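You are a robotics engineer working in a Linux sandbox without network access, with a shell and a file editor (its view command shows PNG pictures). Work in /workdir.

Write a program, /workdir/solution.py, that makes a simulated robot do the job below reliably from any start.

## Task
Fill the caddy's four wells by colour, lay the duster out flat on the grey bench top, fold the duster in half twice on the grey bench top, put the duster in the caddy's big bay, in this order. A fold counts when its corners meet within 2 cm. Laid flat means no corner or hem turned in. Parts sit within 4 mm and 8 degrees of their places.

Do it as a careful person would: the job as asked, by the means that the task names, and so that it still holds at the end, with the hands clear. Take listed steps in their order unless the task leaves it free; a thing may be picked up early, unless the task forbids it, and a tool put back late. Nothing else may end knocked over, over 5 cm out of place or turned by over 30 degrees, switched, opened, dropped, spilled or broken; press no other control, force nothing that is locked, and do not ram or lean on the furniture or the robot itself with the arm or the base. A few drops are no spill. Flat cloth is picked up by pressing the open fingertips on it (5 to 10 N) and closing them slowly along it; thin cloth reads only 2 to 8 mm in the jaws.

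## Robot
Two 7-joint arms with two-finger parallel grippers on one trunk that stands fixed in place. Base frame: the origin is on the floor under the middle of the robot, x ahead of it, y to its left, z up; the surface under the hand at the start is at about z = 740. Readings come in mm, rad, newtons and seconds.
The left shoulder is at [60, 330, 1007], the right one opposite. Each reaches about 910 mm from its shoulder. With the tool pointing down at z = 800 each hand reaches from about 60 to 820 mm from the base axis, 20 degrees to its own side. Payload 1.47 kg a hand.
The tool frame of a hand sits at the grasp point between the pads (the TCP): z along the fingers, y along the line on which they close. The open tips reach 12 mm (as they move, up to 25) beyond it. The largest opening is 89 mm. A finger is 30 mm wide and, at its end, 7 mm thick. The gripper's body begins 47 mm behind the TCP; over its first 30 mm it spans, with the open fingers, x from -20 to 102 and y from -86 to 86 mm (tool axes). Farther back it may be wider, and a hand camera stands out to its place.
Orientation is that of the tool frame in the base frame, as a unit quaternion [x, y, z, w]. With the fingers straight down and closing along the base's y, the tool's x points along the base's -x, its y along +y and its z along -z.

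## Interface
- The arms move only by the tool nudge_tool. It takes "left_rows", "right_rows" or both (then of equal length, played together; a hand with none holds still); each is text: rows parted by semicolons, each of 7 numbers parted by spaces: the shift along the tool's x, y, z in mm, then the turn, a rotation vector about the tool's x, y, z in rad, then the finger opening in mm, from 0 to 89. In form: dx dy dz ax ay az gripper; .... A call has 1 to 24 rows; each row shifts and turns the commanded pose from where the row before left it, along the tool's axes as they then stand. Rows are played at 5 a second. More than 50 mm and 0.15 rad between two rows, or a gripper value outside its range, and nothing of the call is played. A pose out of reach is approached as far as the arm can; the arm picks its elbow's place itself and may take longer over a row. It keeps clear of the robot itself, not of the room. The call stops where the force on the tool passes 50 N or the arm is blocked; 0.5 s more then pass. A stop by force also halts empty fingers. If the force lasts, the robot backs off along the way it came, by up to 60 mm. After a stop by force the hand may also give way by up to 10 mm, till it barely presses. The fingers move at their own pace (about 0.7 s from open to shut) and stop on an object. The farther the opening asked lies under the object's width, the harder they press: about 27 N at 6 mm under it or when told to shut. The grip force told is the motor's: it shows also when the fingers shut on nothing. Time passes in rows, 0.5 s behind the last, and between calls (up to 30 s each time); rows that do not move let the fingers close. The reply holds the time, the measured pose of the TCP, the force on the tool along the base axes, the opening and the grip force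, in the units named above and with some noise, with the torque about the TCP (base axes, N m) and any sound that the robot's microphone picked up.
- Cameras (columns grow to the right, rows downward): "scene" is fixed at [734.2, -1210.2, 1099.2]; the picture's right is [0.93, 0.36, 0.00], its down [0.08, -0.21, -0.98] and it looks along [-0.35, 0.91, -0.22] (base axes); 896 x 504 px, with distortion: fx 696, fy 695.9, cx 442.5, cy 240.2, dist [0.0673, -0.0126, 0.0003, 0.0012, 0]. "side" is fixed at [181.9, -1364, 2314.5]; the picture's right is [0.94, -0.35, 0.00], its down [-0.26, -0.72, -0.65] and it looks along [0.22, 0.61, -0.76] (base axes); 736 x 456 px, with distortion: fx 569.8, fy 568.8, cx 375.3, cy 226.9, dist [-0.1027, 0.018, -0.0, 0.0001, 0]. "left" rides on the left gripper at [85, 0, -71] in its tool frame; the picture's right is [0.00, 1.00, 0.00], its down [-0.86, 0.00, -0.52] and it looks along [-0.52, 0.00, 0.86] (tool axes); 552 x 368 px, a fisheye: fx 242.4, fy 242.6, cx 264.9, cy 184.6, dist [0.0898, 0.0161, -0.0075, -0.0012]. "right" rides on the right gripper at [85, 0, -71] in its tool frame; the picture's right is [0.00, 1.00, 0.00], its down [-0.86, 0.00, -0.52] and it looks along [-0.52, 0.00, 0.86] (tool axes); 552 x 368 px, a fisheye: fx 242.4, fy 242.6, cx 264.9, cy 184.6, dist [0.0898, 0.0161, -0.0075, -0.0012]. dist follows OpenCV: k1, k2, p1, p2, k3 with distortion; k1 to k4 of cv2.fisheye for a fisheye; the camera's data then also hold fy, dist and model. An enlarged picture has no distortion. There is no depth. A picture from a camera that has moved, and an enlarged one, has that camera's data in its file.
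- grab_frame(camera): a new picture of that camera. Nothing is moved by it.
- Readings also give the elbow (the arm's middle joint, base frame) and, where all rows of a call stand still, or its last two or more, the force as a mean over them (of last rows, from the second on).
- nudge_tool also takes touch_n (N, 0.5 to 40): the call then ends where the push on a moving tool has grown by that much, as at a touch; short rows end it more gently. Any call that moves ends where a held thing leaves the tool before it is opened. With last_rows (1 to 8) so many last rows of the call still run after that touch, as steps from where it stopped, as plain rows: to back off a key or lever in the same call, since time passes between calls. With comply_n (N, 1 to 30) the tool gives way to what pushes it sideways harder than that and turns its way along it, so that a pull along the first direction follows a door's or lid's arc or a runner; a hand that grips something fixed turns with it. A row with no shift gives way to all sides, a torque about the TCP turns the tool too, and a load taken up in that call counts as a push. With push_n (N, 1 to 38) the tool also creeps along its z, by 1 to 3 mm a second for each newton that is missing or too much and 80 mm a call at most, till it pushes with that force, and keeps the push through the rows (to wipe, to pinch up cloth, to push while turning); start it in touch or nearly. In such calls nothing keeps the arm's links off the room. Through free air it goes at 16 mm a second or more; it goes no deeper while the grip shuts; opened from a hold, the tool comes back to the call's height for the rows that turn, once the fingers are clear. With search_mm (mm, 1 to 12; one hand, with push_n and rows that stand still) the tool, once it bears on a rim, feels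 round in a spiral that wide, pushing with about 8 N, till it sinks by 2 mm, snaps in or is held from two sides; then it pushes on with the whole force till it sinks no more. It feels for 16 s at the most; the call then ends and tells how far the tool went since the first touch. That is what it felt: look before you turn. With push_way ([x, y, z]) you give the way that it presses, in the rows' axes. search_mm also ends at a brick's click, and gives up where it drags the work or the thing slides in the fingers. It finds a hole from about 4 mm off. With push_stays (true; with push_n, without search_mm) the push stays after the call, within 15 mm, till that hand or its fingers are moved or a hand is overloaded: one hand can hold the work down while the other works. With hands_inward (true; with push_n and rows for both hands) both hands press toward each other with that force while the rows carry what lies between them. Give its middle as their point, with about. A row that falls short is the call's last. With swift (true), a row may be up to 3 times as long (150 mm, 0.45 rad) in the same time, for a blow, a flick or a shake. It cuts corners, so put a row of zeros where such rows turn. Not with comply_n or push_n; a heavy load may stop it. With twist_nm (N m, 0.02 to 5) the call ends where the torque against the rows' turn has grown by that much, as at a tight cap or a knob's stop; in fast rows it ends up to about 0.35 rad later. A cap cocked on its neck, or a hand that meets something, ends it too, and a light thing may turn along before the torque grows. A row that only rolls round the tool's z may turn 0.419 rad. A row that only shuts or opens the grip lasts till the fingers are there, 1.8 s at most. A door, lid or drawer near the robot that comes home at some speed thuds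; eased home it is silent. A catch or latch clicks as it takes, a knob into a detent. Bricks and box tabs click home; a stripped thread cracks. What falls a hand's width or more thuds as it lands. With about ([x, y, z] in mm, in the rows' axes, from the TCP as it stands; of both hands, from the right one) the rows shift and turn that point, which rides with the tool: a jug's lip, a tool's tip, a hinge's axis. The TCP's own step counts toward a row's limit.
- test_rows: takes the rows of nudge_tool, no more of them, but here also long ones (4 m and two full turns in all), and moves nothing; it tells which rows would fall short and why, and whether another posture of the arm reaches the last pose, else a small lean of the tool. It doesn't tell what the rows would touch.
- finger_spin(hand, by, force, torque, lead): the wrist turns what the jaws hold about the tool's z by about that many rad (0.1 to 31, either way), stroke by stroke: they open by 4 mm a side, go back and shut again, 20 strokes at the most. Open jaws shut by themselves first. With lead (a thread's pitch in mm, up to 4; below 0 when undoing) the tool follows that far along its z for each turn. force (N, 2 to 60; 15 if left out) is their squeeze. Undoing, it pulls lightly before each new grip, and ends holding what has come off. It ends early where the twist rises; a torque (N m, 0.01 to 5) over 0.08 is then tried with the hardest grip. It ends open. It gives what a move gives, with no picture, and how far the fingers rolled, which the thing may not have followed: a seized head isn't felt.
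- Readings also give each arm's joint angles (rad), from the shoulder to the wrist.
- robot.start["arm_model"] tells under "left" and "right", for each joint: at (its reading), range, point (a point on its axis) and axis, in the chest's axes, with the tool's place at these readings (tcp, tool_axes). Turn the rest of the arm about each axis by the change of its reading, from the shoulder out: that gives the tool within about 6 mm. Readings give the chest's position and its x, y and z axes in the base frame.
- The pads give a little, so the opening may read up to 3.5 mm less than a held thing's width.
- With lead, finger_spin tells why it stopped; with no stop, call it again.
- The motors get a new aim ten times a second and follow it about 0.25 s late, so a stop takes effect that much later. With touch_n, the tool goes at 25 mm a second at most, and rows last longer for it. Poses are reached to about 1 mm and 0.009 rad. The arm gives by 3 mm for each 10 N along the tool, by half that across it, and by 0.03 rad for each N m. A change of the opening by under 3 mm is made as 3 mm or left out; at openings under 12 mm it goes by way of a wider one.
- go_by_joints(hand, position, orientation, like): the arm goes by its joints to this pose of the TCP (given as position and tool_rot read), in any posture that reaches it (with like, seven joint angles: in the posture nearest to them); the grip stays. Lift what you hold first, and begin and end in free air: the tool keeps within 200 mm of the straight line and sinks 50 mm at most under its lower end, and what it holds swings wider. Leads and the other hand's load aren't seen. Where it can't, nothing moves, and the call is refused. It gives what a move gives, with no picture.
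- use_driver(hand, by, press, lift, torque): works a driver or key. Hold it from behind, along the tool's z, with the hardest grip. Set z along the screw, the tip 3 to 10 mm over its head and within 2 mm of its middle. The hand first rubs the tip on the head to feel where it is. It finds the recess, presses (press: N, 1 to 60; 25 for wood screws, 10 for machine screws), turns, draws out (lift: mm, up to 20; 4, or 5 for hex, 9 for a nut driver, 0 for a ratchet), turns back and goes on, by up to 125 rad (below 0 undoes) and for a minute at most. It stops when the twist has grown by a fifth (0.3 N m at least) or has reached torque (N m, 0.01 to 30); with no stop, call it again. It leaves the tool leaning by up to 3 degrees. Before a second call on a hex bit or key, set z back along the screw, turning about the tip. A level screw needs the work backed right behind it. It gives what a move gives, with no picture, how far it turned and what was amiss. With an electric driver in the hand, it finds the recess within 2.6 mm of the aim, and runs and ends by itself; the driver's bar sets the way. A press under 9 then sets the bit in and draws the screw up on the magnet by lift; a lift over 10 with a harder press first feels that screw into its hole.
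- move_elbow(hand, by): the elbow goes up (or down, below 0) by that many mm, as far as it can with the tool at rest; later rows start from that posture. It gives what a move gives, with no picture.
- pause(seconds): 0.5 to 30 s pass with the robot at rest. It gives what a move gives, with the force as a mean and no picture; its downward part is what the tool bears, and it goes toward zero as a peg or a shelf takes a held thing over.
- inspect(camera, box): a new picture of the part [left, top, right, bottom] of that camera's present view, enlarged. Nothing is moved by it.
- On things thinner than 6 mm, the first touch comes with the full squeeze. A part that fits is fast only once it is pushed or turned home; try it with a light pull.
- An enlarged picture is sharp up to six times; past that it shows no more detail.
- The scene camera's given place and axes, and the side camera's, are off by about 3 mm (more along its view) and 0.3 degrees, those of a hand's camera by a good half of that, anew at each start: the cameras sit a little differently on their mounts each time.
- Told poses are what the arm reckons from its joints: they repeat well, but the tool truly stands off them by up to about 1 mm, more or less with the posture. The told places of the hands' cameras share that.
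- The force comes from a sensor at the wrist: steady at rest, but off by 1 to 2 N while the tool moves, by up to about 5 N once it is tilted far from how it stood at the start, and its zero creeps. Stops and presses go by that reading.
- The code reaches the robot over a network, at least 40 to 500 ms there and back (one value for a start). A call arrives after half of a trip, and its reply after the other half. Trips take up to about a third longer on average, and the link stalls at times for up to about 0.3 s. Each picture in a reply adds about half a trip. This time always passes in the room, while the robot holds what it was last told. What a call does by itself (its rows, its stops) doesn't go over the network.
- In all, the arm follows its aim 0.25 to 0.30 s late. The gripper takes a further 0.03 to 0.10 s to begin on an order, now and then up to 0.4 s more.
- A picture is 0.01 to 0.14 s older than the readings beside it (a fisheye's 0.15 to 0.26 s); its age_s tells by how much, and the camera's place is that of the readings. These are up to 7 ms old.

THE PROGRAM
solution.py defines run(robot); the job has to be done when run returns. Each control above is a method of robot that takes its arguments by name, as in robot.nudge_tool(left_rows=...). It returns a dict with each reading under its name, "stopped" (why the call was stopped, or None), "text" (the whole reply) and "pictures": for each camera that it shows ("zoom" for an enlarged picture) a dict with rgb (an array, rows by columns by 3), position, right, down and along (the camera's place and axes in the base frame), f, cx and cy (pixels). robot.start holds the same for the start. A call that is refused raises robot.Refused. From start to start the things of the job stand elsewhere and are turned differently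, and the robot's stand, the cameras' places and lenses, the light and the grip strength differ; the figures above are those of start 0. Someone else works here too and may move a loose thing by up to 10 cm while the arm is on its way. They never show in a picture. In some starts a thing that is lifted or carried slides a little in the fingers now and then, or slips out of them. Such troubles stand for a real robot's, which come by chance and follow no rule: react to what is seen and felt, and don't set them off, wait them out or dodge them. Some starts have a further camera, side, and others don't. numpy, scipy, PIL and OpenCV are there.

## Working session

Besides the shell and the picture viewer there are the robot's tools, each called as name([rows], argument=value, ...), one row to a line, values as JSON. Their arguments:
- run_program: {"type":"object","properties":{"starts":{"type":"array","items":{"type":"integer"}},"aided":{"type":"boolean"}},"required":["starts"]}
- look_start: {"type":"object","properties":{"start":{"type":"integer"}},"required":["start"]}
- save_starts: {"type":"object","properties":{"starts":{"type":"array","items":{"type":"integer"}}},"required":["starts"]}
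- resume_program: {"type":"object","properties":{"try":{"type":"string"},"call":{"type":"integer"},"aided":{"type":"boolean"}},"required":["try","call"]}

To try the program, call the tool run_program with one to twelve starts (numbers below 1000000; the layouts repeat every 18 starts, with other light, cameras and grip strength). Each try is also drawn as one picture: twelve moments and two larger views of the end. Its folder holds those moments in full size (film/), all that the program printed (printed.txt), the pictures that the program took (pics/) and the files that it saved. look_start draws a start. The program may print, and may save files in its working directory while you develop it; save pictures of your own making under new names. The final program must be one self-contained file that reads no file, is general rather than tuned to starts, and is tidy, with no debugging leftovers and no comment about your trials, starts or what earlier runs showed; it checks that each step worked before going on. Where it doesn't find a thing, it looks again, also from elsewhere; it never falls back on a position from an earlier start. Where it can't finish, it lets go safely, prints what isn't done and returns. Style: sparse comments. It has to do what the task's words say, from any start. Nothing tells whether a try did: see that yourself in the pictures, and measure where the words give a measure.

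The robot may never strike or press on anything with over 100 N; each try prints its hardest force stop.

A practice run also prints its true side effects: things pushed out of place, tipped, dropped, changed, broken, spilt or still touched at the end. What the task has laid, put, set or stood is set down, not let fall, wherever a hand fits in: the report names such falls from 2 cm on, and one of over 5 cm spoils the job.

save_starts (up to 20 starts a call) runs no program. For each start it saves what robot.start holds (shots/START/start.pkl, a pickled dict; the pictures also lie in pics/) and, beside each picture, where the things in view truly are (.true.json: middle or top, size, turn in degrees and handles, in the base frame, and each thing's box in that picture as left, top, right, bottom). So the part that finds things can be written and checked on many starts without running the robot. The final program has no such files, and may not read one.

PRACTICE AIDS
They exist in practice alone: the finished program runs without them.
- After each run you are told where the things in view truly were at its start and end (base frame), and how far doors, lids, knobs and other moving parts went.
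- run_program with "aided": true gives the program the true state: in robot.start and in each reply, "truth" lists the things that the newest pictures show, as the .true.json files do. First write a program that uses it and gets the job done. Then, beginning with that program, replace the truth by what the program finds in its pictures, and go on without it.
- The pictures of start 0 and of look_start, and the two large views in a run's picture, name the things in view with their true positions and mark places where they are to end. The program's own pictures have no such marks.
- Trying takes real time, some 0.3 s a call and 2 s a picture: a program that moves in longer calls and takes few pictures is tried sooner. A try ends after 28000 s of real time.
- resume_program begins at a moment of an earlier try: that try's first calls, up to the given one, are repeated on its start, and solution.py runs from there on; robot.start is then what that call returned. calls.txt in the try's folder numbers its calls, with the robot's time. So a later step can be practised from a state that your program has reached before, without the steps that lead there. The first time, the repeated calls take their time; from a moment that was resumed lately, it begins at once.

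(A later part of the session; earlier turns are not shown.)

```bash
cd /workdir/dev; cat a_core.py f_main.py
```

```text
"""Fills the caddy's wells by colour, lays the duster out, folds it twice and puts it in the big bay."""
import itertools
import math

import cv2
import numpy as np
from scipy import ndimage, optimize
from scipy.spatial.transform import Rotation as Rot

HANDS = ('left', 'right')
SIDE = {'left': 1, 'right': -1}
BENCH = 740.0
UP = np.array([0.0, 0.0, 1.0])
FINGERTIP = np.array([0.0, 0.0, 26.0])


class GiveUp(Exception):
    pass


# ---------------------------------------------------------------- geometry

def vec(*a):
    return np.array(a, float)


def at(xy, height):
    return vec(xy[0], xy[1], BENCH + height)


def norm(v):
    return float(np.linalg.norm(v))


def unit(v):
    return np.asarray(v, float) / (norm(v) + 1e-12)


def way(deg):
    return vec(math.cos(math.radians(deg)), math.sin(math.radians(deg)))


def heading(v):
    return math.degrees(math.atan2(v[1], v[0]))


def wrap(deg, near=0.0, period=360.0):
    return (deg - near + period / 2) % period - period / 2 + near


def perp(v):
    return vec(-v[1], v[0])


def turn(axis, deg):
    return cv2.Rodrigues(unit(axis) * math.radians(deg))[0]


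def rotvec(R):
    return Rot.from_matrix(R).as_rotvec()


def tool(yaw, lean=0.0, toward=None):
    """Fingers down with the camera side at the heading yaw, then leant so that they point toward a heading."""
    d = way(yaw if toward is None else toward)
    return turn(vec(d[1], -d[0], 0), lean) @ turn(UP, yaw) @ np.diag([1.0, -1.0, -1.0])


def onto(a, b):
    """The shortest turn that takes one direction onto another."""
    return turn(np.cross(a, b), math.degrees(math.atan2(norm(np.cross(a, b)), a @ b)))


def yaw_of(R):
    return heading(onto(R[:, 2], -UP) @ R[:, 0])


class Chain:
    """Kinematics of one arm, from the robot's own arm model."""

    def __init__(self, model, chest, axes):
        A = np.array(axes, float).T
        self.at = np.array(model['at'])
        self.lo, self.hi = np.array(model['range']).T
        self.points = np.array(model['point']) @ A.T + chest
        self.axes = np.array([unit(a) for a in np.array(model['axis']) @ A.T])
        self.tcp = A @ model['tcp'] + chest
        self.R = Rot.from_matrix(A @ np.array(model['tool_axes']).T).as_matrix()
        self.K = [np.cross(np.eye(3), a) for a in self.axes]
        self.shoulder = self.points[0]
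        self.span = self.longest()

    def forward(self, q):
        M, t = np.eye(3), np.zeros(3)
        P, W = np.empty((7, 3)), np.empty((7, 3))
        for i, d in enumerate(q - self.at):
            P[i], W[i] = M @ self.points[i] + t, M @ self.axes[i]
            M = M @ (np.eye(3) + math.sin(d) * self.K[i] + (1 - math.cos(d)) * self.K[i] @ self.K[i])
            t = P[i] - M @ self.points[i]
        return M @ self.tcp + t, M @ self.R, P, W

    def longest(self):
        P = self.points
        back = self.R.T @ (P[5] - self.tcp)
        self.wrist_back, self.wrist_side = -back[2], norm(back[:2])
        return norm(P[3] - P[0]) + norm(P[5] - P[3])

    def spare(self, p, R):
        """How many mm of reach the arm has left at this pose."""
        d = p - self.wrist_back * R[:, 2] - self.shoulder
        along = d @ R[:, 2]
        return self.span - math.hypot(along, norm(d - along * R[:, 2]) - self.wrist_side)

    def solve(self, p, R):
        """Joint angles with the elbow up, or None."""
        q = vec(heading(p - self.shoulder) * math.pi / 180 * np.sign(self.axes[0][2]), 0.3, 0, 2.0, 0, 0.6, 0)
        lo, hi = self.lo + 0.1, self.hi - 0.1
        weights = vec(1, 1, 0.2, 1, 0.5, 1, 1)
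        for _ in range(120):
            c, C, P, W = self.forward(q)
            e = np.r_[p - c, 250 * rotvec(R @ C.T)]
            if norm(e) < 0.5:
                return q
            J = np.vstack([np.cross(W, c - P).T, 250 * W.T]) * weights
            dq = weights * (J.T @ np.linalg.solve(J @ J.T + 40 * np.eye(6), e * min(1, 90 / norm(e))))
            q = np.clip(q + dq * min(1, 0.3 / (np.abs(dq).max() + 1e-9)), lo, hi)
        return None

    def bones(self, p, R):
        """Points along the forearm, the wrist and the gripper's body at a pose."""
        q = self.solve(p, R)
        if q is None:
            return None
        P = self.forward(q)[2]
        line = [P[3], P[4], P[5], p - self.wrist_back * R[:, 2], p - 70 * R[:, 2]]
        return np.vstack([np.linspace(a, b, 8) for a, b in zip(line, line[1:])] + [p + R @ (55, 0, -75)])


# ---------------------------------------------------------------- pictures

def project(cam, P):
    P = np.asarray(P, float) - cam['position']
    x, y, z = P @ cam['right'], P @ cam['down'], P @ cam['along']
    if cam.get('model') == 'fisheye':
        r = np.hypot(x, y) + 1e-9
        t = np.arctan2(r, z)
        k = cam['dist']
        s = np.minimum(t, 1.5)
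        s = t * (1 + s * s * (k[0] + s * s * (k[1] + s * s * (k[2] + s * s * k[3])))) / r
    else:
        s = 1 / np.maximum(z, 1e-3)
    return np.stack([cam['f'] * x * s + cam['cx'], cam.get('fy', cam['f']) * y * s + cam['cy']], -1)


def rays(cam, uv):
    uv = np.asarray(uv, float)
    x, y = (uv[..., 0] - cam['cx']) / cam['f'], (uv[..., 1] - cam['cy']) / cam.get('fy', cam['f'])
    z = np.ones_like(x)
    if cam.get('model') == 'fisheye':
        r = np.hypot(x, y) + 1e-9
        t = np.linspace(0, 1.5, 300)
        k = cam['dist']
        t = np.interp(r, t * (1 + t * t * (k[0] + t * t * (k[1] + t * t * (k[2] + t * t * k[3])))), t)
        x, y, z = x * np.sin(t) / r, y * np.sin(t) / r, np.cos(t)
    return x[..., None] * cam['right'] + y[..., None] * cam['down'] + z[..., None] * cam['along']


def on_level(cam, uv, height):
    d = rays(cam, uv)
    reach = (BENCH + height - cam['position'][2]) / np.minimum(d[..., 2], -1e-3)
    return (cam['position'] + d * reach[..., None])[..., :2]


def sample(pic, colour, points):
    """How much of a colour shows at these points."""
    return ndimage.map_coordinates(pic['masks'][colour].astype(float), project(pic, points).T[::-1], order=1)


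class Plan:
    """A level grid over the bench: rows run along x, columns along y."""

    def __init__(self, middle, half, cell, height):
        half = np.broadcast_to(half, 2)
        self.origin, self.cell = np.asarray(middle[:2], float) - half, cell
        self.shape = tuple(int(2 * h / cell) + 1 for h in half)
        self.xy = self.origin + cell * np.stack(np.indices(self.shape), -1)
        self.points = np.dstack([self.xy, np.full(self.shape, BENCH + height)])

    def take(self, cam, image):
        uv = project(cam, self.points).astype(np.float32)
        return cv2.remap(image.astype(np.float32), uv[..., 0], uv[..., 1], cv2.INTER_LINEAR)

    def read(self, image, xy):
        ij = (np.asarray(xy, float) - self.origin) / self.cell
        return ndimage.map_coordinates(image.astype(np.float32), np.moveaxis(ij, -1, 0), order=1)


HUES = {'red': (-16, 9, 0.42), 'orange': (8, 29, 0.48), 'yellow': (41, 64, 0.45), 'green': (100, 165, 0.15),
        'blue': (186, 211, 0.36), 'navy': (211, 240, 0.3)}


def grey_of(pic):
    """The colour that the bench's grey has in a wide picture."""
    px = pic['rgb'].reshape(-1, 3).astype(float)
    px = px[(px.min(1) > 0.8 * px.max(1)) & (px.max(1) > 70)]
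    level = px.sum(1)
    return np.median(px[level >= np.percentile(level, 40)], 0)


def sort_colours(pic, grey):
    rgb = cv2.GaussianBlur(pic['rgb'].astype(np.float32), (0, 0), 0.6) / grey.astype(np.float32)
    hue, sat, val = cv2.split(cv2.cvtColor(rgb, cv2.COLOR_RGB2HSV))
    hue = np.where(hue > 300, hue - 360, hue)
    pic['masks'] = {name: (hue >= a) & (hue < b) & (sat > s) & (val > 0.14) for name, (a, b, s) in HUES.items()}
    pic['masks']['dark'] = (val < 0.48) & (sat < 0.33) & ~pic['masks']['green']
    pic['masks']['pale'] = (val > 0.48) & (sat < 0.16)
    pic['hsv'] = hue, sat, val
    return pic


# ---------------------------------------------------------------- the robot

class Rig:
    """Motion and pictures in base coordinates."""

    def __init__(self, robot):
        self.robot = robot
        start = self.now = robot.start
        self.chain = {h: Chain(start['arm_model'][h], np.array(start['chest position']), start['chest axes'])
                      for h in HANDS}
        self.opening = {h: 89.0 for h in HANDS}
        self.grey, self.mount, self.first = {}, {}, {}
        for h in HANDS:
            pic = dict(start['pictures'][h])
            p, R = self.pose(h)
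            self.grey[h] = grey_of(pic)
            self.mount[h] = [R.T @ (pic['position'] - p)] + [R.T @ pic[k] for k in ('right', 'down', 'along')]
            self.first[h] = sort_colours(pic, self.grey[h])

    def pose(self, h):
        return np.array(self.now[h + '_position'], float), Rot.from_quat(self.now[h + '_tool_rot']).as_matrix()

    def width(self, h):
        return self.now[h + '_width']

    def force(self, h):
        return np.array(self.now.get(h + '_mean force', self.now[h + '_contact_force']), float)

    def nudge(self, paths, **options):
        """Plays rows of (place, axes, opening) for each hand. Returns why it stopped, if it did."""
        count = len(next(iter(paths.values())))
        last = {h: self.pose(h) for h in paths}
        for first in range(0, count, 24):
            rows = {}
            for h, path in paths.items():
                text = []
                for p, R, opening in path[first:first + 24]:
                    shift, spin = last[h][1].T @ (p - last[h][0]), rotvec(last[h][1].T @ R)
                    text.append('%.2f %.2f %.2f %.4f %.4f %.4f %.1f' % (*shift, *spin, opening))
                    last[h], self.opening[h] = (p, R), opening
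                rows[h + '_rows'] = ';'.join(text)
            self.now = self.robot.nudge_tool(**rows, **options)
            if self.now['stopped']:
                return self.now['stopped']
        return None

    def move(self, legs, step=40.0, rest=1, **options):
        """Straight legs for one hand or both. A leg ends at (place, axes, opening); None keeps a value."""
        legs = {h: v if isinstance(v, list) else [v] for h, v in legs.items()}
        here = {h: (*self.pose(h), self.opening[h]) for h in legs}
        paths = {h: [] for h in legs}
        for k in range(len(next(iter(legs.values())))):
            there = {h: tuple(old if new is None else new for new, old in itertools.zip_longest(legs[h][k], here[h]))
                     for h in legs}
            spin = {h: rotvec(here[h][1].T @ there[h][1]) for h in legs}
            n = max(math.ceil(max(norm(there[h][0] - here[h][0]) / step, norm(spin[h]) / 0.14, 1)) for h in legs)
            for h in legs:
                paths[h] += [(here[h][0] + (there[h][0] - here[h][0]) * i / n,
                              here[h][1] @ cv2.Rodrigues(spin[h] * i / n)[0], there[h][2]) for i in range(1, n + 1)]
            here = there
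        return self.nudge({h: paths[h] + [here[h]] * rest for h in legs}, **options)

    def trim(self, h, p, R, within=0.35):
        for _ in range(3):
            q, Q = self.pose(h)
            if norm(q - p) < within and norm(rotvec(Q.T @ R)) < 0.005:
                break
            self.move({h: (p, R)})

    def set_fingers(self, **openings):
        return self.nudge({h: [(*self.pose(h), w)] * 2 for h, w in openings.items()})

    def swing(self, h, p, R):
        """Goes through free air into an elbow-up posture."""
        q = self.chain[h].solve(p, R)
        like = {} if q is None else {'like': q.tolist()}
        try:
            self.now = self.robot.go_by_joints(hand=h, position=p.tolist(),
                                               orientation=Rot.from_matrix(R).as_quat().tolist(), **like)
        except self.robot.Refused:
            return False
        return True

    def straighten(self, *hands):
        """Brings a free arm whose joints have wandered back into the elbow-up posture."""
        for h in hands:
            p, R = self.pose(h)
            q = self.chain[h].solve(p, R)
            if q is not None and np.abs(q - self.now[h + '_joint angles']).max() > 0.6:
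                log('straighten', h, self.now[h + '_joint angles'], q.tolist())
                self.swing(h, p, R)

    def raise_elbows(self):
        for h in HANDS:
            elbow = self.now[h + '_elbow'] - self.chain[h].shoulder
            if elbow[2] < 90 or SIDE[h] * elbow[1] > 115:
                self.now = self.robot.move_elbow(hand=h, by=150)
                log('elbow', h, elbow, self.now[h + '_elbow'] - self.chain[h].shoulder)

    @staticmethod
    def parked(h):
        return at((480, 400) if h == 'left' else (330, -540), 330), tool(0, 18), 89

    def legs_to(self, h, p, R, opening=None):
        """Two legs to a pose, which turn the hand the way round that its wrist can go."""
        (q, Q), shoulder = self.pose(h), self.chain[h].shoulder
        spin = wrap(yaw_of(R), heading(p - shoulder)) - wrap(yaw_of(Q), heading(q - shoulder))
        halfway = turn(UP, spin / 2) @ Q
        halfway = halfway @ cv2.Rodrigues(rotvec(halfway.T @ turn(UP, -spin / 2) @ R) / 2)[0]
        return [((p + q) / 2, halfway, opening), (p, R)]

    def park(self, h):
        p, R, _ = self.parked(h)
        if norm(self.pose(h)[0] - p) > 30 and not (h == 'left' and self.swing(h, p, R)):
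            self.move({h: self.legs_to(h, p, R)}, step=48, rest=0)

    def part_hands(self):
        """Where one hand stands behind the other, parks the nearer one."""
        left, right = (self.pose(h)[0] for h in HANDS)
        if left[1] - right[1] < 130:
            self.park(HANDS[int(right[0] < left[0])])

    def make_way(self, h):
        """Parks the other hand."""
        self.park(HANDS[h == 'left'])

    def within_reach(self, h, p, R):
        """The place, drawn toward the shoulder as far as the arm needs."""
        chain = self.chain[h]
        while chain.spare(p, R) < 20:
            p = p + 10 * unit(chain.shoulder - p) * (1, 1, 0)
        return p

    def fingertips(self, h, xy, height, yaw, lean=0.0, tilt=np.eye(3)):
        """The pose with the closed fingertips at this place, leant outward as far as the reach needs."""
        chain = self.chain[h]
        d = unit(xy - chain.shoulder[:2])
        if abs(d @ way(yaw)) > 0.8:
            d = way(yaw) * np.sign(d @ way(yaw))
        for more in range(0, 60, 2):
            R = turn(vec(d[1], -d[0], 0), more) @ tilt @ tool(yaw, lean)
            p = at(xy, height + 14 * abs(R[2, 0]) + 8 * abs(R[2, 1])) - R @ FINGERTIP
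            if chain.spare(p, R) > 17:
                break
        return p, R

    def camera(self, h):
        p, R = self.pose(h)
        place, right, down, along = self.mount[h]
        return dict(self.first[h], position=p + R @ place, right=R @ right, down=R @ down, along=R @ along)

    def over(self, h, xy, height, R):
        """Where the tool has to be for its camera to stand over a place."""
        return at(xy - (R @ self.mount[h][0])[:2], height)

    def picture(self, h):
        return sort_colours(dict(self.robot.grab_frame(camera=h)['pictures'][h]), self.grey[h])

    def close_up(self, h, points):
        """An enlarged picture that takes in these points."""
        cam = self.camera(h)
        size = np.array(cam['rgb'].shape[1::-1])
        uv = project(cam, np.reshape(points, (-1, 3)))
        lo = np.clip(uv.min(0), 0, size - 40)
        hi = np.clip(uv.max(0), lo + 40, size)
        reply = self.robot.inspect(camera=h, box=[int(v) for v in (*lo, *hi)])
        return sort_colours(dict(reply['pictures']['zoom']), self.grey[h])


def disc(xy, radius, *heights):
    return np.array([at(xy + radius * way(a), z) for z in heights for a in range(0, 360, 30)])


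# ---------------------------------------------------------------- the job

STEPS = ('filling the wells', 'laying the duster out flat', 'the first fold', 'the second fold', 'putting the duster in the big bay')


def run(robot):
    rig = Rig(robot)
    bench = Bench(rig)
    wells, duster = Wells(rig, bench), None
    try:
        rig.swing('left', *rig.parked('left')[:2])
        rig.swing('right', at((490, -250), 340), tool(0, 31))
        bench.locate()
        bench.locate_front()
        wells.fill()
        log('wells done')
        duster = Duster(rig, bench)
        duster.put_away()
        wells.fill()
        log('SUCCESS', spread_of())
    except (GiveUp, robot.Refused) as why:
        left = STEPS[1 + duster.done:] or STEPS[:1] if duster else STEPS
        print('Stopped: %s. Not done: %s.' % (why, ', '.join(left)))
        wells.put_back()
        if duster and duster.hands.holds:
            duster.hands.set_down(duster.place)
    for h in HANDS:
        rig.park(h)
```

```bash
cd /workdir/dev; cat e_cloth.py
```

```text
# ---------------------------------------------------------------- holding the duster

PINCH, SCOOP = 36, 40
MOVES, ROUNDS = 45, 6
NEARBY = np.array(sorted(itertools.product(range(-54, 55, 2), repeat=2), key=norm), float)


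def tilted(hold, deg):
    """The turn that swings a hold's fingers from straight down toward ahead, in the plane in which they close."""
    return turn(np.r_[SIDE[hold.hand] * way(hold.yaw), 0], deg)


class Hold:
    """Where and how a hand pinches. sweep is how far the hand moves while its fingers close."""

    def __init__(self, hand, xy, yaw, lean, opening, cost):
        self.hand, self.xy, self.yaw, self.lean, self.opening, self.cost = hand, xy, yaw, lean, opening, cost
        self.sweep = vec(0, 0)


class Hands:
    """Pinching, carrying and laying cloth with one hand or both."""

    def __init__(self, rig, bench):
        self.rig, self.bench = rig, bench
        self.holds = []

    def options(self, h, spot, closing, opening, slack=0, spin=0.0):
        """Holds that close along about this direction. spot gives the place for a direction; spin is a turn to come."""
        chain, found = self.rig.chain[h], []
        for off in range(-slack, slack + 1, 15):
            xy = spot(way(heading(closing) + off))
            if xy is None:
                continue
            outward = heading(xy - chain.shoulder[:2])
            for flip in (90, -90):
                yaw = wrap(heading(closing) + off + flip, outward)
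                twist = max(abs(yaw - outward), abs(yaw + spin - outward))
                for lean in range(0, 37 * (twist < 140), 3):
                    R = tool(yaw, lean, yaw + 180 * (abs(yaw - outward) > 90))
                    p = at(xy, 14 * abs(R[2, 0])) - R @ FINGERTIP
                    if chain.spare(p, R) > 18 and self.bench.room(p + gripper_points(opening) @ R.T) > 6:
                        cost = 0.015 * lean + 0.012 * abs(off) + 0.002 * max(0, twist - 90)
                        found.append(Hold(h, xy, yaw, lean * (1 if abs(yaw - outward) <= 90 else -1), opening, cost))
                        break
        return found

    def choose(self, *options):
        """The cheapest choice of one hold per hand that the arms can take together."""
        choices = [holds for holds in itertools.product(*options)
                   if len(holds) == 1 or norm(holds[0].xy + holds[0].sweep - holds[1].xy - holds[1].sweep) > 145]
        for holds in sorted(choices, key=lambda holds: sum(k.cost for k in holds))[:12]:
            bones = [self.rig.chain[k.hand].bones(*self.hover(k, 0)) for k in holds]
            if all(b is not None for b in bones) and (
                    len(bones) == 1 or np.linalg.norm(bones[0][:, None] - bones[1], axis=2).min() > 155):
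                return list(holds)
        return []

    def hover(self, k, height):
        return self.rig.fingertips(k.hand, k.xy, height, k.yaw, k.lean)

    def approach(self, holds):
        rig = self.rig
        if len(holds) == 1:
            rig.make_way(holds[0].hand)
        return not rig.move({k.hand: rig.legs_to(k.hand, *self.hover(k, 150 + 60 * (self.bench.from_caddy(k.xy) < 120)), k.opening)
                             + [self.hover(k, 20)] for k in holds}, step=45)

    def touch(self, holds):
        for k in holds:
            self.rig.move({k.hand: [self.hover(k, 14), self.hover(k, -12)]}, step=4, touch_n=3, rest=0)
            log('touch', k.hand, k.xy, k.yaw, k.lean, self.rig.pose(k.hand)[0][2] - self.hover(k, 0)[0][2])

    def close(self, holds, force=7):
        rig = self.rig
        shares = np.r_[0, 0, np.linspace(0, 1, int(holds[0].opening / 4.2) + 1)[1:], 1, 1]
        paths = {}
        for k in holds:
            p, R = rig.pose(k.hand)
            paths[k.hand] = [(p + np.r_[k.sweep, 0] * s, R, k.opening * (1 - s)) for s in shares]
            k.xy = k.xy + k.sweep
        rig.nudge(paths, push_n=force)
        self.holds += holds
        log('pinched', [rig.width(k.hand) for k in holds])
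        return self.all_held()

    def pinch(self, holds):
        if not self.approach(holds):
            return False
        self.touch(holds)
        return self.close(holds)

    def slide(self, hold, target, spin):
        """Presses the open fingertips on the duster and slides it, as one piece, to a place."""
        rig, h = self.rig, hold.hand
        self.touch([hold])
        p, R = rig.pose(h)
        tips = p + R @ FINGERTIP
        shares = np.linspace(0, 1, int(max(norm(target - hold.xy) / 12, abs(spin) / 5)) + 3)
        path = []
        for s in np.r_[0, shares, 1]:
            Q = rig.fingertips(h, hold.xy + s * (target - hold.xy), 0, hold.yaw + s * spin, hold.lean)[1]
            rise = 14 * (abs(Q[2, 0]) - abs(R[2, 0]))
            path.append((tips + np.r_[s * (target - hold.xy), rise] - Q @ FINGERTIP, Q, hold.opening))
        rig.nudge({h: path}, push_n=4)
        self.back_off([h])

    def wipe(self, corner, out, crimp):
        """Pins the duster with one finger while the other opens out over a corner. A crimp then bends its crease back."""
        rig, (inset, narrow, wide) = self.rig, (32, 12, 30) if crimp else (62, 14, 86)
        for k in self.choose([k for h in HANDS for k in self.options(h, lambda _: corner - 26 * out, out, 89)]):
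            k.xy, k.opening = corner - inset * out + np.clip(k.lean, -13, 13) * way(k.yaw), narrow
            cant, there = turn(np.r_[-perp(out), 0], 2.5), self.approach([k])
            if there:
                rig.move({k.hand: [rig.fingertips(k.hand, k.xy, z, k.yaw, k.lean, cant) for z in (14, -12)]}, step=4, touch_n=3, rest=0)
                p, R = rig.pose(k.hand)
                log('wipe', k.hand, k.xy, k.yaw, k.lean)
                openings = np.r_[narrow, narrow, narrow:wide:4, wide, wide]
                rig.nudge({k.hand: [(p + np.r_[out, 0] * (w - narrow) / 2, R, w) for w in openings]}, push_n=4)
            if there and crimp:
                p, R = rig.pose(k.hand)
                rig.nudge({k.hand: [(p, cant.T @ R, wide)] * 3}, push_n=7)
                k.opening = wide
                self.close([k])
                self.let_go(iron=True)
            else:
                self.back_off([k.hand])

    def scoop(self, k, shift=0, opening=76):
        """The pose, pointing ahead and down, with the lower fingertip so far from a hold at the bench's edge."""
        R = tilted(k, SCOOP) @ tool(k.yaw)
        tips = R @ FINGERTIP * (1 - 0.54 * (opening / 89) ** 2)
        return at(k.xy, 6) + shift - SIDE[k.hand] * opening / 2 * R[:, 1] - tips, R, opening

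    def come_to_edge(self, k):
        rig, behind = self.rig, vec(-62, 0, 10)
        rig.make_way(k.hand)
        return rig.swing(k.hand, *self.scoop(k, behind + (70, 0, 120))[:2]) and not rig.move({k.hand: self.scoop(k, behind)})

    def take_overhang(self, k, thinnest, thickest):
        """Grips all layers by their faces where they jut out, lifting them from close by the bench's edge."""
        way_in = [self.scoop(k, vec(x, 0, z)) for x, z in ((-48, -18), (-16, -37), (-1, -37), (-1, -30), (0, 0))]
        if self.rig.move({k.hand: way_in}, step=5, touch_n=10, rest=0):
            self.back_off([k.hand])
            return False
        self.rig.nudge({k.hand: [self.scoop(k, 0, w) for w in (*range(70, -1, -10), 0)]})
        self.holds = [k]
        log('pinched', self.rig.width(k.hand), k.xy, truth='duster')
        if thinnest < self.rig.width(k.hand) < thickest:
            return True
        self.open_out(vec(-12, 0, 0), 50)
        return False

    def open_out(self, drift, opening):
        """Opens the fingers and drifts meanwhile, so that they do not drag at the end between them."""
        h = self.holds[0].hand
        p, R = self.rig.pose(h)
        self.rig.nudge({h: [(p + s * drift, R, s * opening) for s in (0.2, 0.4, 0.6, 0.8, 1, 1)]})
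        self.back_off([h])
        self.holds = []

    def has(self, hold):
        return 0.55 < self.rig.width(hold.hand) < 25

    def all_held(self):
        return all(map(self.has, self.holds))

    def middle(self):
        return np.mean([k.xy for k in self.holds], 0)

    def apart(self):
        return norm(self.holds[0].xy - self.holds[1].xy)

    def carry(self, *stations, step=30.0, rest=1):
        """Takes the holds as one piece through stations of (middle, height[, turn[, tilt]])."""
        legs = {k.hand: [] for k in self.holds}
        for xy, height, *more in stations:
            spin = more.pop(0) if more else 0
            M, middle = turn(UP, spin)[:2, :2], self.middle()
            for k in self.holds:
                k.xy, k.yaw, k.sweep = xy + M @ (k.xy - middle), k.yaw + spin, M @ k.sweep
                legs[k.hand].append(self.rig.fingertips(k.hand, k.xy, height, k.yaw, k.lean, *more))
        why = self.rig.move(legs, step=step, rest=rest)
        if why or not self.all_held():
            log('carry failed', why and why[:60], [self.rig.width(k.hand) for k in self.holds])
            return False
        if height > 100:
            self.rig.raise_elbows()
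        return self.all_held()

    def tauten(self, most):
        """Draws the left hand away from the right till the cloth between them pulls."""
        rig = self.rig
        left, right = sorted(self.holds, key=lambda k: k.hand)
        apart, (p, _) = unit(left.xy - right.xy), rig.pose('left')
        if most > 4:
            why = rig.move({'left': (p + most * np.r_[apart, 0],)}, step=3.5, touch_n=3, rest=0)
            left.xy = left.xy + ((rig.pose('left')[0] - p)[:2] @ apart - 5 * bool(why)) * apart
            log('taut', norm(rig.pose('left')[0] - p), norm(left.xy - right.xy), bool(why), rig.width('left'), rig.width('right'))
        return self.all_held()

    def let_go(self, iron=False):
        """Opens the fingers. With iron they press on the cloth meanwhile, which spreads the pleat out again."""
        rig, paths = self.rig, {}
        if iron:
            opening = self.holds[0].opening
            shares = np.r_[0, 0, 0, np.linspace(13 / opening, 1.1, int(opening / 6)), 1.1]
            for k in self.holds:
                p, R = rig.pose(k.hand)
                paths[k.hand] = [(p - np.r_[k.sweep, 0] * s, R, k.opening * s) for s in shares]
            rig.nudge(paths, push_n=4)
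        else:
            rig.set_fingers(**{k.hand: 20 for k in self.holds})
        self.back_off([k.hand for k in self.holds])
        self.holds = []

    def back_off(self, hands):
        rig, legs = self.rig, {}
        for h in hands:
            p, R = rig.pose(h)
            clear = p - 60 * R[:, 2]
            legs[h] = [(p - 30 * R[:, 2],), (rig.within_reach(h, at(clear, max(clear[2] - BENCH, 185)), R),)]
        rig.move(legs, rest=0)
        rig.part_hands()

    def set_down(self, near):
        """After a failed move: trails down what is still held, and frees the hands."""
        rig, held = self.rig, [k for k in self.holds if self.has(k)]
        height = max([rig.pose(k.hand)[0][2] - BENCH - FINGERTIP[2] for k in held], default=0)
        if height > 45:
            if len(held) == 1:
                rig.set_fingers(**{HANDS[held[0].hand == 'left']: 60})
                rig.make_way(held[0].hand)
            for k in held:
                p, R = rig.pose(k.hand)
                k.xy, k.yaw, k.lean = (p + R @ FINGERTIP)[:2], yaw_of(R), 0
            self.holds, trail = held, vec(0, SIDE[held[0].hand]) if len(held) == 1 else vec(-0.8, 0)
            self.carry((self.middle(), max(height, 420)), (near - 70 * trail, 420), (near - 20 * trail, 100), (near + 140 * trail, 15))
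        self.let_go()


class Air:
    """Taking hold of the duster while it hangs from the other hand."""

    def __init__(self, rig, hands, xy):
        self.rig, self.hands, self.top, self.misses = rig, hands, at(xy, 600), 0

    @staticmethod
    def pointing(tips, toward, dip, roll=0):
        R = tool(toward, 90 - dip) @ turn(UP, roll)
        return tips - R @ FINGERTIP, R

    def tips(self, h):
        p, R = self.rig.pose(h)
        return p + R @ FINGERTIP

    def hang(self, h):
        return not self.rig.move({h: self.pointing(self.top, -45 * SIDE[h], 35)}, step=35) and self.hands.all_held()

    def viewpoints(self, h):
        for toward in -SIDE[h] * vec(5, 50, 95):
            R = tool(toward, 72)
            yield at(self.top[:2] - 260 * way(toward), 495 + 30 * SIDE[h]) - R @ self.rig.mount[h][0], R

    def survey(self, h):
        """The hanging duster's shape, and its lowest point."""
        views, pics = list(self.viewpoints(h)), {}
        for i in (0, 1, 2, 1, 0):
            if i not in pics and self.rig.swing(h, *views[i]):
                pics[i] = self.rig.picture(h)
        shape, tip = carve(self.top, pics.values())
        if shape is None or not self.hands.all_held():
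            return None, None
        show_air(pics.values(), shape, tip)
        log('views', list(pics))
        return shape, tip

    def take(self, h, tips, toward, dip, thickest):
        """Brings the open fingers in from the side and shuts them."""
        rig, (p, R) = self.rig, self.pointing(tips, toward, dip)
        outside = p - 130 * R[:, 2], R
        if not rig.swing(h, *outside):
            log('no swing', h, outside[0], toward)
            return False
        if not rig.move({h: [(*outside, 89), (p, R)]}, step=18):
            snap('reach', [Hold(h, 0, 0, 0, 0, 0)], 200, True)
            rig.set_fingers(**{h: 0})
            hold = Hold(h, tips[:2], toward, 90 - dip, 89, 0)
            log('pinched', [rig.width(h)], tips - self.top, toward, rig.now[h + '_elbow'], truth='duster')
            if self.hands.has(hold) and rig.width(h) < thickest:
                self.hands.holds.append(hold)
                self.misses = 0
                return True
            self.misses += not self.hands.has(hold)
            rig.set_fingers(**{h: 89})
        rig.move({h: outside}, step=25)
        return False

    def take_tip(self):
        for above, thickest in ((16, 6), (28, 12)):
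            shape, tip = self.survey('right')
            if shape is None:
                break
            neck = np.vstack([tip, shape[abs(shape[:, 2] - tip[2] - above) < 7]])
            neck = neck[np.linalg.norm(neck - tip, axis=1) < 2 * above].mean(0)
            if self.take('right', np.r_[neck[:2] + 24 * way(80), tip[2] + above - 5], 80, 12, thickest):
                return True
        return False

    def hand_over(self):
        """The right hand rises with its corner while the left one sinks and lets go."""
        rig, hands = self.rig, self.hands
        span = min(norm(self.tips('left') - self.tips('right')) - 10, 250)
        low = self.top + span * vec(0, 0.7, -0.7)
        if rig.move({'left': [self.pointing(self.top + span * vec(0, 0.6, -0.5), -45, 50), self.pointing(low, -45, 50)],
                     'right': [self.pointing(self.top + span * vec(0, -0.3, -0.5), 70, 35), self.pointing(self.top, 45, 45)]},
                    step=35, rest=0) or not hands.all_held():
< truncated lines 320-484 >
..., spin))
                and hands.tauten(30) and self.lay(back, 305, out=32 + 50 * flip))

    def lay(self, back, height, spare=0, out=32):
        """Trails the hanging duster out flat, over the bench's edge if it is to lie on that side."""
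        hands = self.hands
        snap('hang2', hands.holds)
        end = self.place - (DUSTER / 2 - 12) * back
        end[1] = max(end[1], self.bench.caddy_side + 85 + hands.apart() / 2)
        if back[0] < 0:
            edge = vec(self.bench.front, end[1])
            run = [(edge - (out, 0), height), (edge - (out, 0), height - 110), (edge + (90, 0), 90)]
        else:
            run = [(end + 370 * back, height), (end + 360 * back, 258), (end + 260 * back, 225)]
            end = end + spare * back
        if not hands.carry(run[0], step=40, rest=2) or not hands.carry(*run[1:], (end + 60 * back, 28), (end, 3), step=24):
            return False
        hands.let_go(iron=all(k.opening < 89 for k in hands.holds))
        self.near, self.missed = vec(self.place[0], end[1]), []
        self.pulls = self.pulls + 1 if back[0] > 0 else 0
        return True

    def first_hold(self):
        """A wide pinch, by the left hand if it can, near the place that stands out most."""
        o, options = self.outline, []
        rated = [((0.3 + 0.3 * s.clean + 0.4 * s.square + 0.006 * norm(s.xy - o.middle)) * self.untried(s.xy) ** 2, s)
                 for s in o.sites()]
        for (worth, site), h in itertools.product(sorted(rated, key=lambda v: -v[0])[:10], HANDS):
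            holds = self.hands.options(h, self.spot_by(site.xy, 46), site.forth, 46, 90)
            for k in holds:
                k.cost += 0.03 * norm(k.xy - site.xy) + 0.002 * abs(k.yaw + 45 * SIDE[h])
            options += [(worth - 0.2 * k.cost - 2 * (h == 'right'), k) for k in self.hands.choose(holds)]
        if not options:
            raise GiveUp('the duster is out of reach')
        hold = max(options, key=lambda v: v[0])[1]
        show(self.outline, [hold], 'unfurl')
        return hold

    def unfurl(self):
        """Lets the duster hang, hands it over by its lowest corner, takes its side and lays it out."""
        hands, hold = self.hands, self.first_hold()
        if not self.pinch([hold]):
            return False
        drift = unit(self.near - hold.xy)
        if not hands.carry((hold.xy + 40 * drift, 200), (hold.xy + 50 * drift, 400), rest=0):
            return False
        air = Air(self.rig, hands, vec(590, max(self.bench.caddy_side + 170, 20)))
        if not air.hang(hold.hand) or hold.hand == 'left' and not (air.take_tip() and air.hand_over()):
            return False
        if not (air.take_side() and air.level() and hands.tauten(150)):
            return False
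        return self.lay(vec(-1 if hands.apart() < 285 else 1, 0), 345, 50)

    def is_flat(self):
        o = self.outline
        if o.share < 0.92:
            return False
        lengths = o.lengths()
        log('flat?', o.share, np.round(lengths), np.round(o.gaps()), o.creased(), o.flaws().tolist(), truth='duster')
        return (min(lengths) > DUSTER - 21 and min(lengths[:2] + lengths[2:]) > 2 * (DUSTER - 14)
                and not o.ears().any() and o.creased() < 600)

    def lay_flat(self):
        """Dog-ears are wiped out, and crimped if they spring up again; for one that lies underneath, the duster is flipped."""
        best, stalls, last = 0.0, 0, None
        for _ in range(MOVES):
            o = self.look()
            if self.is_flat():
                show(o, [], 'FLAT')
                return
            ears = o.corners()[o.ears() & (o.gaps() < 21)] if o.share > 0.91 else []
            treat = [c for c in ears if last != 'crimp' and (last != 'wipe' or o.creased(c, 32) > 22)]
            if treat:
                last = 'crimp' if last == 'wipe' else 'wipe'
                show(o, [], last)
                for corner in treat:
                    self.hands.wipe(corner, unit(corner - o.middle), last == 'crimp')
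                continue
            if last not in ('turn', 'flip'):
                stalls = stalls + 1 if o.share < min(best + 0.04, 0.8) else 0
            best = o.share if last == 'flip' else max(best, o.share)
            flip = len(ears) > 0
            worth, holds, body = self.best_side(flip) if o.share > 0.89 else self.best_hem(last != 'turn')
            if worth < 0.8 + 0.35 * stalls:
                best, stalls, last, done = 0.0, 0, 'unfurl', self.unfurl()
            elif holds:
                show(o, holds, 'flip' if flip else 'hem %.2f' % worth)
                last, done = 'flip' if flip else 'hem', self.pinch(holds) and self.lay_hem(body, flip)
            else:
                show(o, [], 'turn')
                last, done = 'turn', self.turn_round(body)
            if not done and self.hands.holds:
                self.hands.set_down(self.place)
        raise GiveUp('the duster could not be laid out flat')

    def crease(self, across):
        """The line that halves the duster: its middle, its direction, and its length."""
        lines = self.outline.lines()
        i = max(range(4), key=lambda i: perp(lines[i][1]) @ across)
        (a, da), (b, db), (c, dc), (d, dd) = lines[i:] + lines[:i]
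        along = unit(da - dc)
        ends = [m + e * cross(along, (a + c) / 2 - m) / cross(along, e) for m, e in ((d, dd), (b, db))]
        return (ends[0] + ends[1]) / 2, along, norm(ends[1] - ends[0])

    def still_there(self, pic):
        """Compares what a hand's camera sees round the open fingers with the outline."""
        o = self.outline
        seen, bare = (o.plan.take(pic, m) > 0.5 for m in (pic['masks']['orange'], pic['masks']['pale'] | pic['masks']['navy']))
        near = np.linalg.norm(o.plan.xy - pic['position'][:2], axis=2) < 190
        spare = ndimage.binary_dilation(o.mask, iterations=12), ndimage.binary_erosion(o.mask, iterations=6)
        astray = np.count_nonzero(near & (seen & ~spare[0] | bare & spare[1])) * o.plan.cell ** 2
        log('astray', astray)
        return astray < 2000

    @staticmethod
    def ends(hold, pic):
        """How far the duster reaches to either side of a hold, along the way that the fingers close."""
        steps = np.arange(-190, 190, 0.5)
        lines = [hold.xy + steps[:, None] * way(hold.yaw + 90) + d * way(hold.yaw) for d in (-8, 0, 8)]
        seen = np.mean([sample(pic, 'orange', np.c_[line, np.full(len(line), BENCH + 2)]) for line in lines], 0) > 0.5
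        return steps[seen][[0, -1]] if seen.any() else vec(0, 0)

    def between_fingers(self, hold, pic):
        """Where the picture shows the middle between the open fingertips, from where it should be."""
        p, R = self.rig.pose(hold.hand)
        steps = np.arange(0, hold.opening / 2 + 10, 0.2)
        shut = [sample(pic, 'orange', p + R @ (8, 0, 12) - side * steps[:, None] * R[:, 1]) < 0.5 for side in (1, -1)]
        gaps = [steps[s.argmax()] for s in shut]
        return (gaps[0] - gaps[1]) / 2 if abs(sum(gaps) - hold.opening) < 16 and abs(gaps[0] - gaps[1]) < 10 else 0.0

    def arrived(self, holds, there):
        """Pictures from the hands at their holds; none if they are not there, or the duster has been moved meanwhile."""
        pics = [self.rig.picture(k.hand) for k in holds if there]
        if pics and self.still_there(pics[0]):
            return pics
        if holds:
            self.hands.back_off([k.hand for k in holds])
        return []

    def fold_first(self):
        """Lifts the duster by its middle line, so that the halves hang together, and trails both down the same way."""
        hands, ahead = self.hands, vec(1, 0)
        middle, along, length = self.crease(ahead)
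        along = along * np.sign(along[1])
        holds = hands.choose(*[
            hands.options(h, lambda _: middle + SIDE[h] * (length / 2 - 20) * along, perp(along), PINCH) for h in HANDS])
        pics = self.arrived(holds, holds and hands.approach(holds))
        if not pics:
            return False
        for k, pic in zip(holds, pics):
            shift = self.ends(k, pic).mean() - self.between_fingers(k, pic)
            log('centre', k.hand, k.xy, k.yaw, self.ends(k, pic), self.between_fingers(k, pic), truth='duster')
            k.xy = k.xy + ahead + np.clip(shift, -15, 15) * way(k.yaw + 90)
        hands.touch(holds)
        end, tilt = vec(max(self.bench.front + 35, 450), self.place[1]), turn(vec(0, -1, 0), 35)
        if not (hands.close(holds)
                and hands.carry((hands.middle(), 160), (end + 210 * ahead, 160, 90 - heading(along)), step=22, rest=2)
                and hands.carry((end + 170 * ahead, 115), (end + 60 * ahead, 25, 0, tilt), (end + 15 * ahead, 14, 0, tilt),
                                (end, 4, 0, tilt), step=15)):
            return False
        hands.let_go()
        self.near, self.open = end + 65 * ahead, ahead
        return True

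    def lengthwise(self):
        """The strip's middle, its long axis away from the robot, and half its length. An end that juts out droops."""
        middle, along, length = max(self.crease(vec(0, 1)), self.crease(vec(1, 0)), key=lambda v: v[2])
        along = along * math.copysign(1, along[0])
        if middle[0] - length / 2 * along[0] > self.bench.front + 3:
            self.length = length
        return middle + (length - self.length) / 2 * along, along, self.length / 2

    def cornerwise(self):
        """The square's middle, its diagonal away from the four gathered corners, and how far they lie from the middle."""
        corners = self.outline.corners()
        middle, i = corners.mean(0), (corners @ self.open).argmax()
        return middle, unit(corners[i - 2] - corners[i]), norm(corners[i] - middle)

    def at_edge(self, lie, overhang, y):
        """Whether the folded duster lies with its near end jutting out over the bench's edge. If not, it is slid there."""
        hands, (middle, along, half) = self.hands, lie
        target, spin = vec(self.bench.front - overhang + half, y), -heading(along)
        log('edge', middle - target, spin)
        if abs(middle[0] - target[0]) < 6 and abs(middle[1] - y) < 20 and abs(spin) < 4:
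            return True
        closing = perp(along) if half > 130 else way(-spin / 2 + 90)
        holds = hands.choose(hands.options('left', lambda _: middle, closing, 60, 0, spin))
        if self.arrived(holds, holds and hands.approach(holds)):
            hands.slide(holds[0], target, spin)
            self.near, self.open = target, way(heading(self.open) + spin)
        return False

    def take_end(self, h, lie, *thickness):
        middle, along, _ = lie
        hold = Hold(h, middle + along * (self.bench.front - 5 - middle[0]) / along[0], heading(along) - 90 * SIDE[h], 0, 76, 0)
        return bool(self.arrived([hold], self.hands.come_to_edge(hold))) and self.hands.take_overhang(hold, *thickness)

    def fold_second(self):
        """Takes the strip's near end at the bench's edge and rolls it over onto the far end."""
        hands, bench = self.hands, self.bench
        middle, along, _ = lie = self.lengthwise()
        if not (self.at_edge(lie, 24, max(bench.caddy_side + 140, bench.front / 2 - 115)) and self.take_end('left', lie, 2.35, 5.5)):
            return False
        hold = hands.holds[0]
        start, run = hold.xy, (2 * (middle - hold.xy) @ along - 10) * along
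        if not hands.carry(*[(start + run * (1 - math.cos(t)) / 2, 19 + 42 * math.sin(t), 0, tilted(hold, SCOOP * max(0, 1 - t / 1.57)))
                             for t in np.linspace(0, math.pi, 9)[1:]], step=17):
            return False
        hands.open_out(42 * np.r_[along, 0], 60)
        self.near, self.open = middle + 75 * along, unit(self.open + along)
        return True

    def stow(self):
        """Takes the square by its gathered corners at the bench's edge and trails it down across the bay."""
        hands, bench = self.hands, self.bench
        middle, along, _ = lie = self.cornerwise()
        if not self.at_edge(lie, 37, max(bench.caddy_side + 140, 10)):
            return False
        bench.review()
        if not self.take_end('right', lie, 3.8, 8):
            return False
        hold, bay, ahead = hands.holds[0], bench.bay, way(heading(bench.ahead) + 45)
        end, tilt = bay - (middle - hold.xy) @ along * ahead, turn(np.r_[-perp(ahead), 0], SCOOP)
        if not hands.carry((hold.xy + 40 * along, 110, 0, tilted(hold, SCOOP)), (hold.xy + 110 * along, 235, 0, tilted(hold, SCOOP)),
                           (bay + 100 * ahead, 235, heading(ahead) - heading(along), tilt), step=30, rest=2):
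            return False
        snap('hang', hands.holds, 170)
        if not hands.carry((bay + 100 * ahead, 180, 0, tilt), (bay + 55 * ahead, 110, 0, tilt), (end + 40 * ahead, 45, 0, tilt),
                           (end, 18, 0, tilt), step=14):
            return False
        snap('down', hands.holds, 130)
        hands.open_out(15 * tilt @ np.r_[ahead, 0], 30)
        self.near = bay
        return True

    def folds(self):
        """How many times the duster lies neatly folded in half, by its outline; None if it lies any other way."""
        short, long = self.outline.size()
        filled = self.outline.share * DUSTER ** 2 / (short * long)
        log('size', short, long, filled, spread_of(), self.outline.creased(), truth='duster')
        if self.is_flat():
            return 0
        if filled > 0.92 and abs(short - 148) < 9 and 275 < long < 311:
            return 1
        if filled > 0.93 - 0.01 * self.round and short > 140 and long < 161 + 2 * self.round and self.outline.creased() < 1300:
            return 2
        return None

    def in_bay(self):
        log('in bay', self.bench.in_bay(self.outline.rim).min(), self.outline.middle - self.bench.bay)
        return self.bench.in_bay(self.outline.rim).min() > 0

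    def advance(self, step, folds):
        """Makes a step from a duster with so many folds, and again while it has stayed as it was."""
        for _ in range(8):
            done = step()
            if not done and self.hands.holds:
                self.hands.set_down(self.place)
            self.look()
            show(self.outline, [], step.__name__)
            if done or self.folds() != folds:
                return done
        return False

    def put_away(self):
        """Lays the duster out, folds it twice and stows it; starts afresh if a step comes out wrong."""
        for self.round in range(ROUNDS):
            self.done = 0
            self.lay_flat()
            for step, before, after in ((self.fold_first, 0, 1), (self.fold_second, 1, 2), (self.stow, 2, 2)):
                self.done += 1
                if not self.advance(step, before) or self.folds() != after:
                    break
            else:
                if self.in_bay():
                    self.done += 1
                    return
        raise GiveUp('the duster did not come out neatly folded')
```

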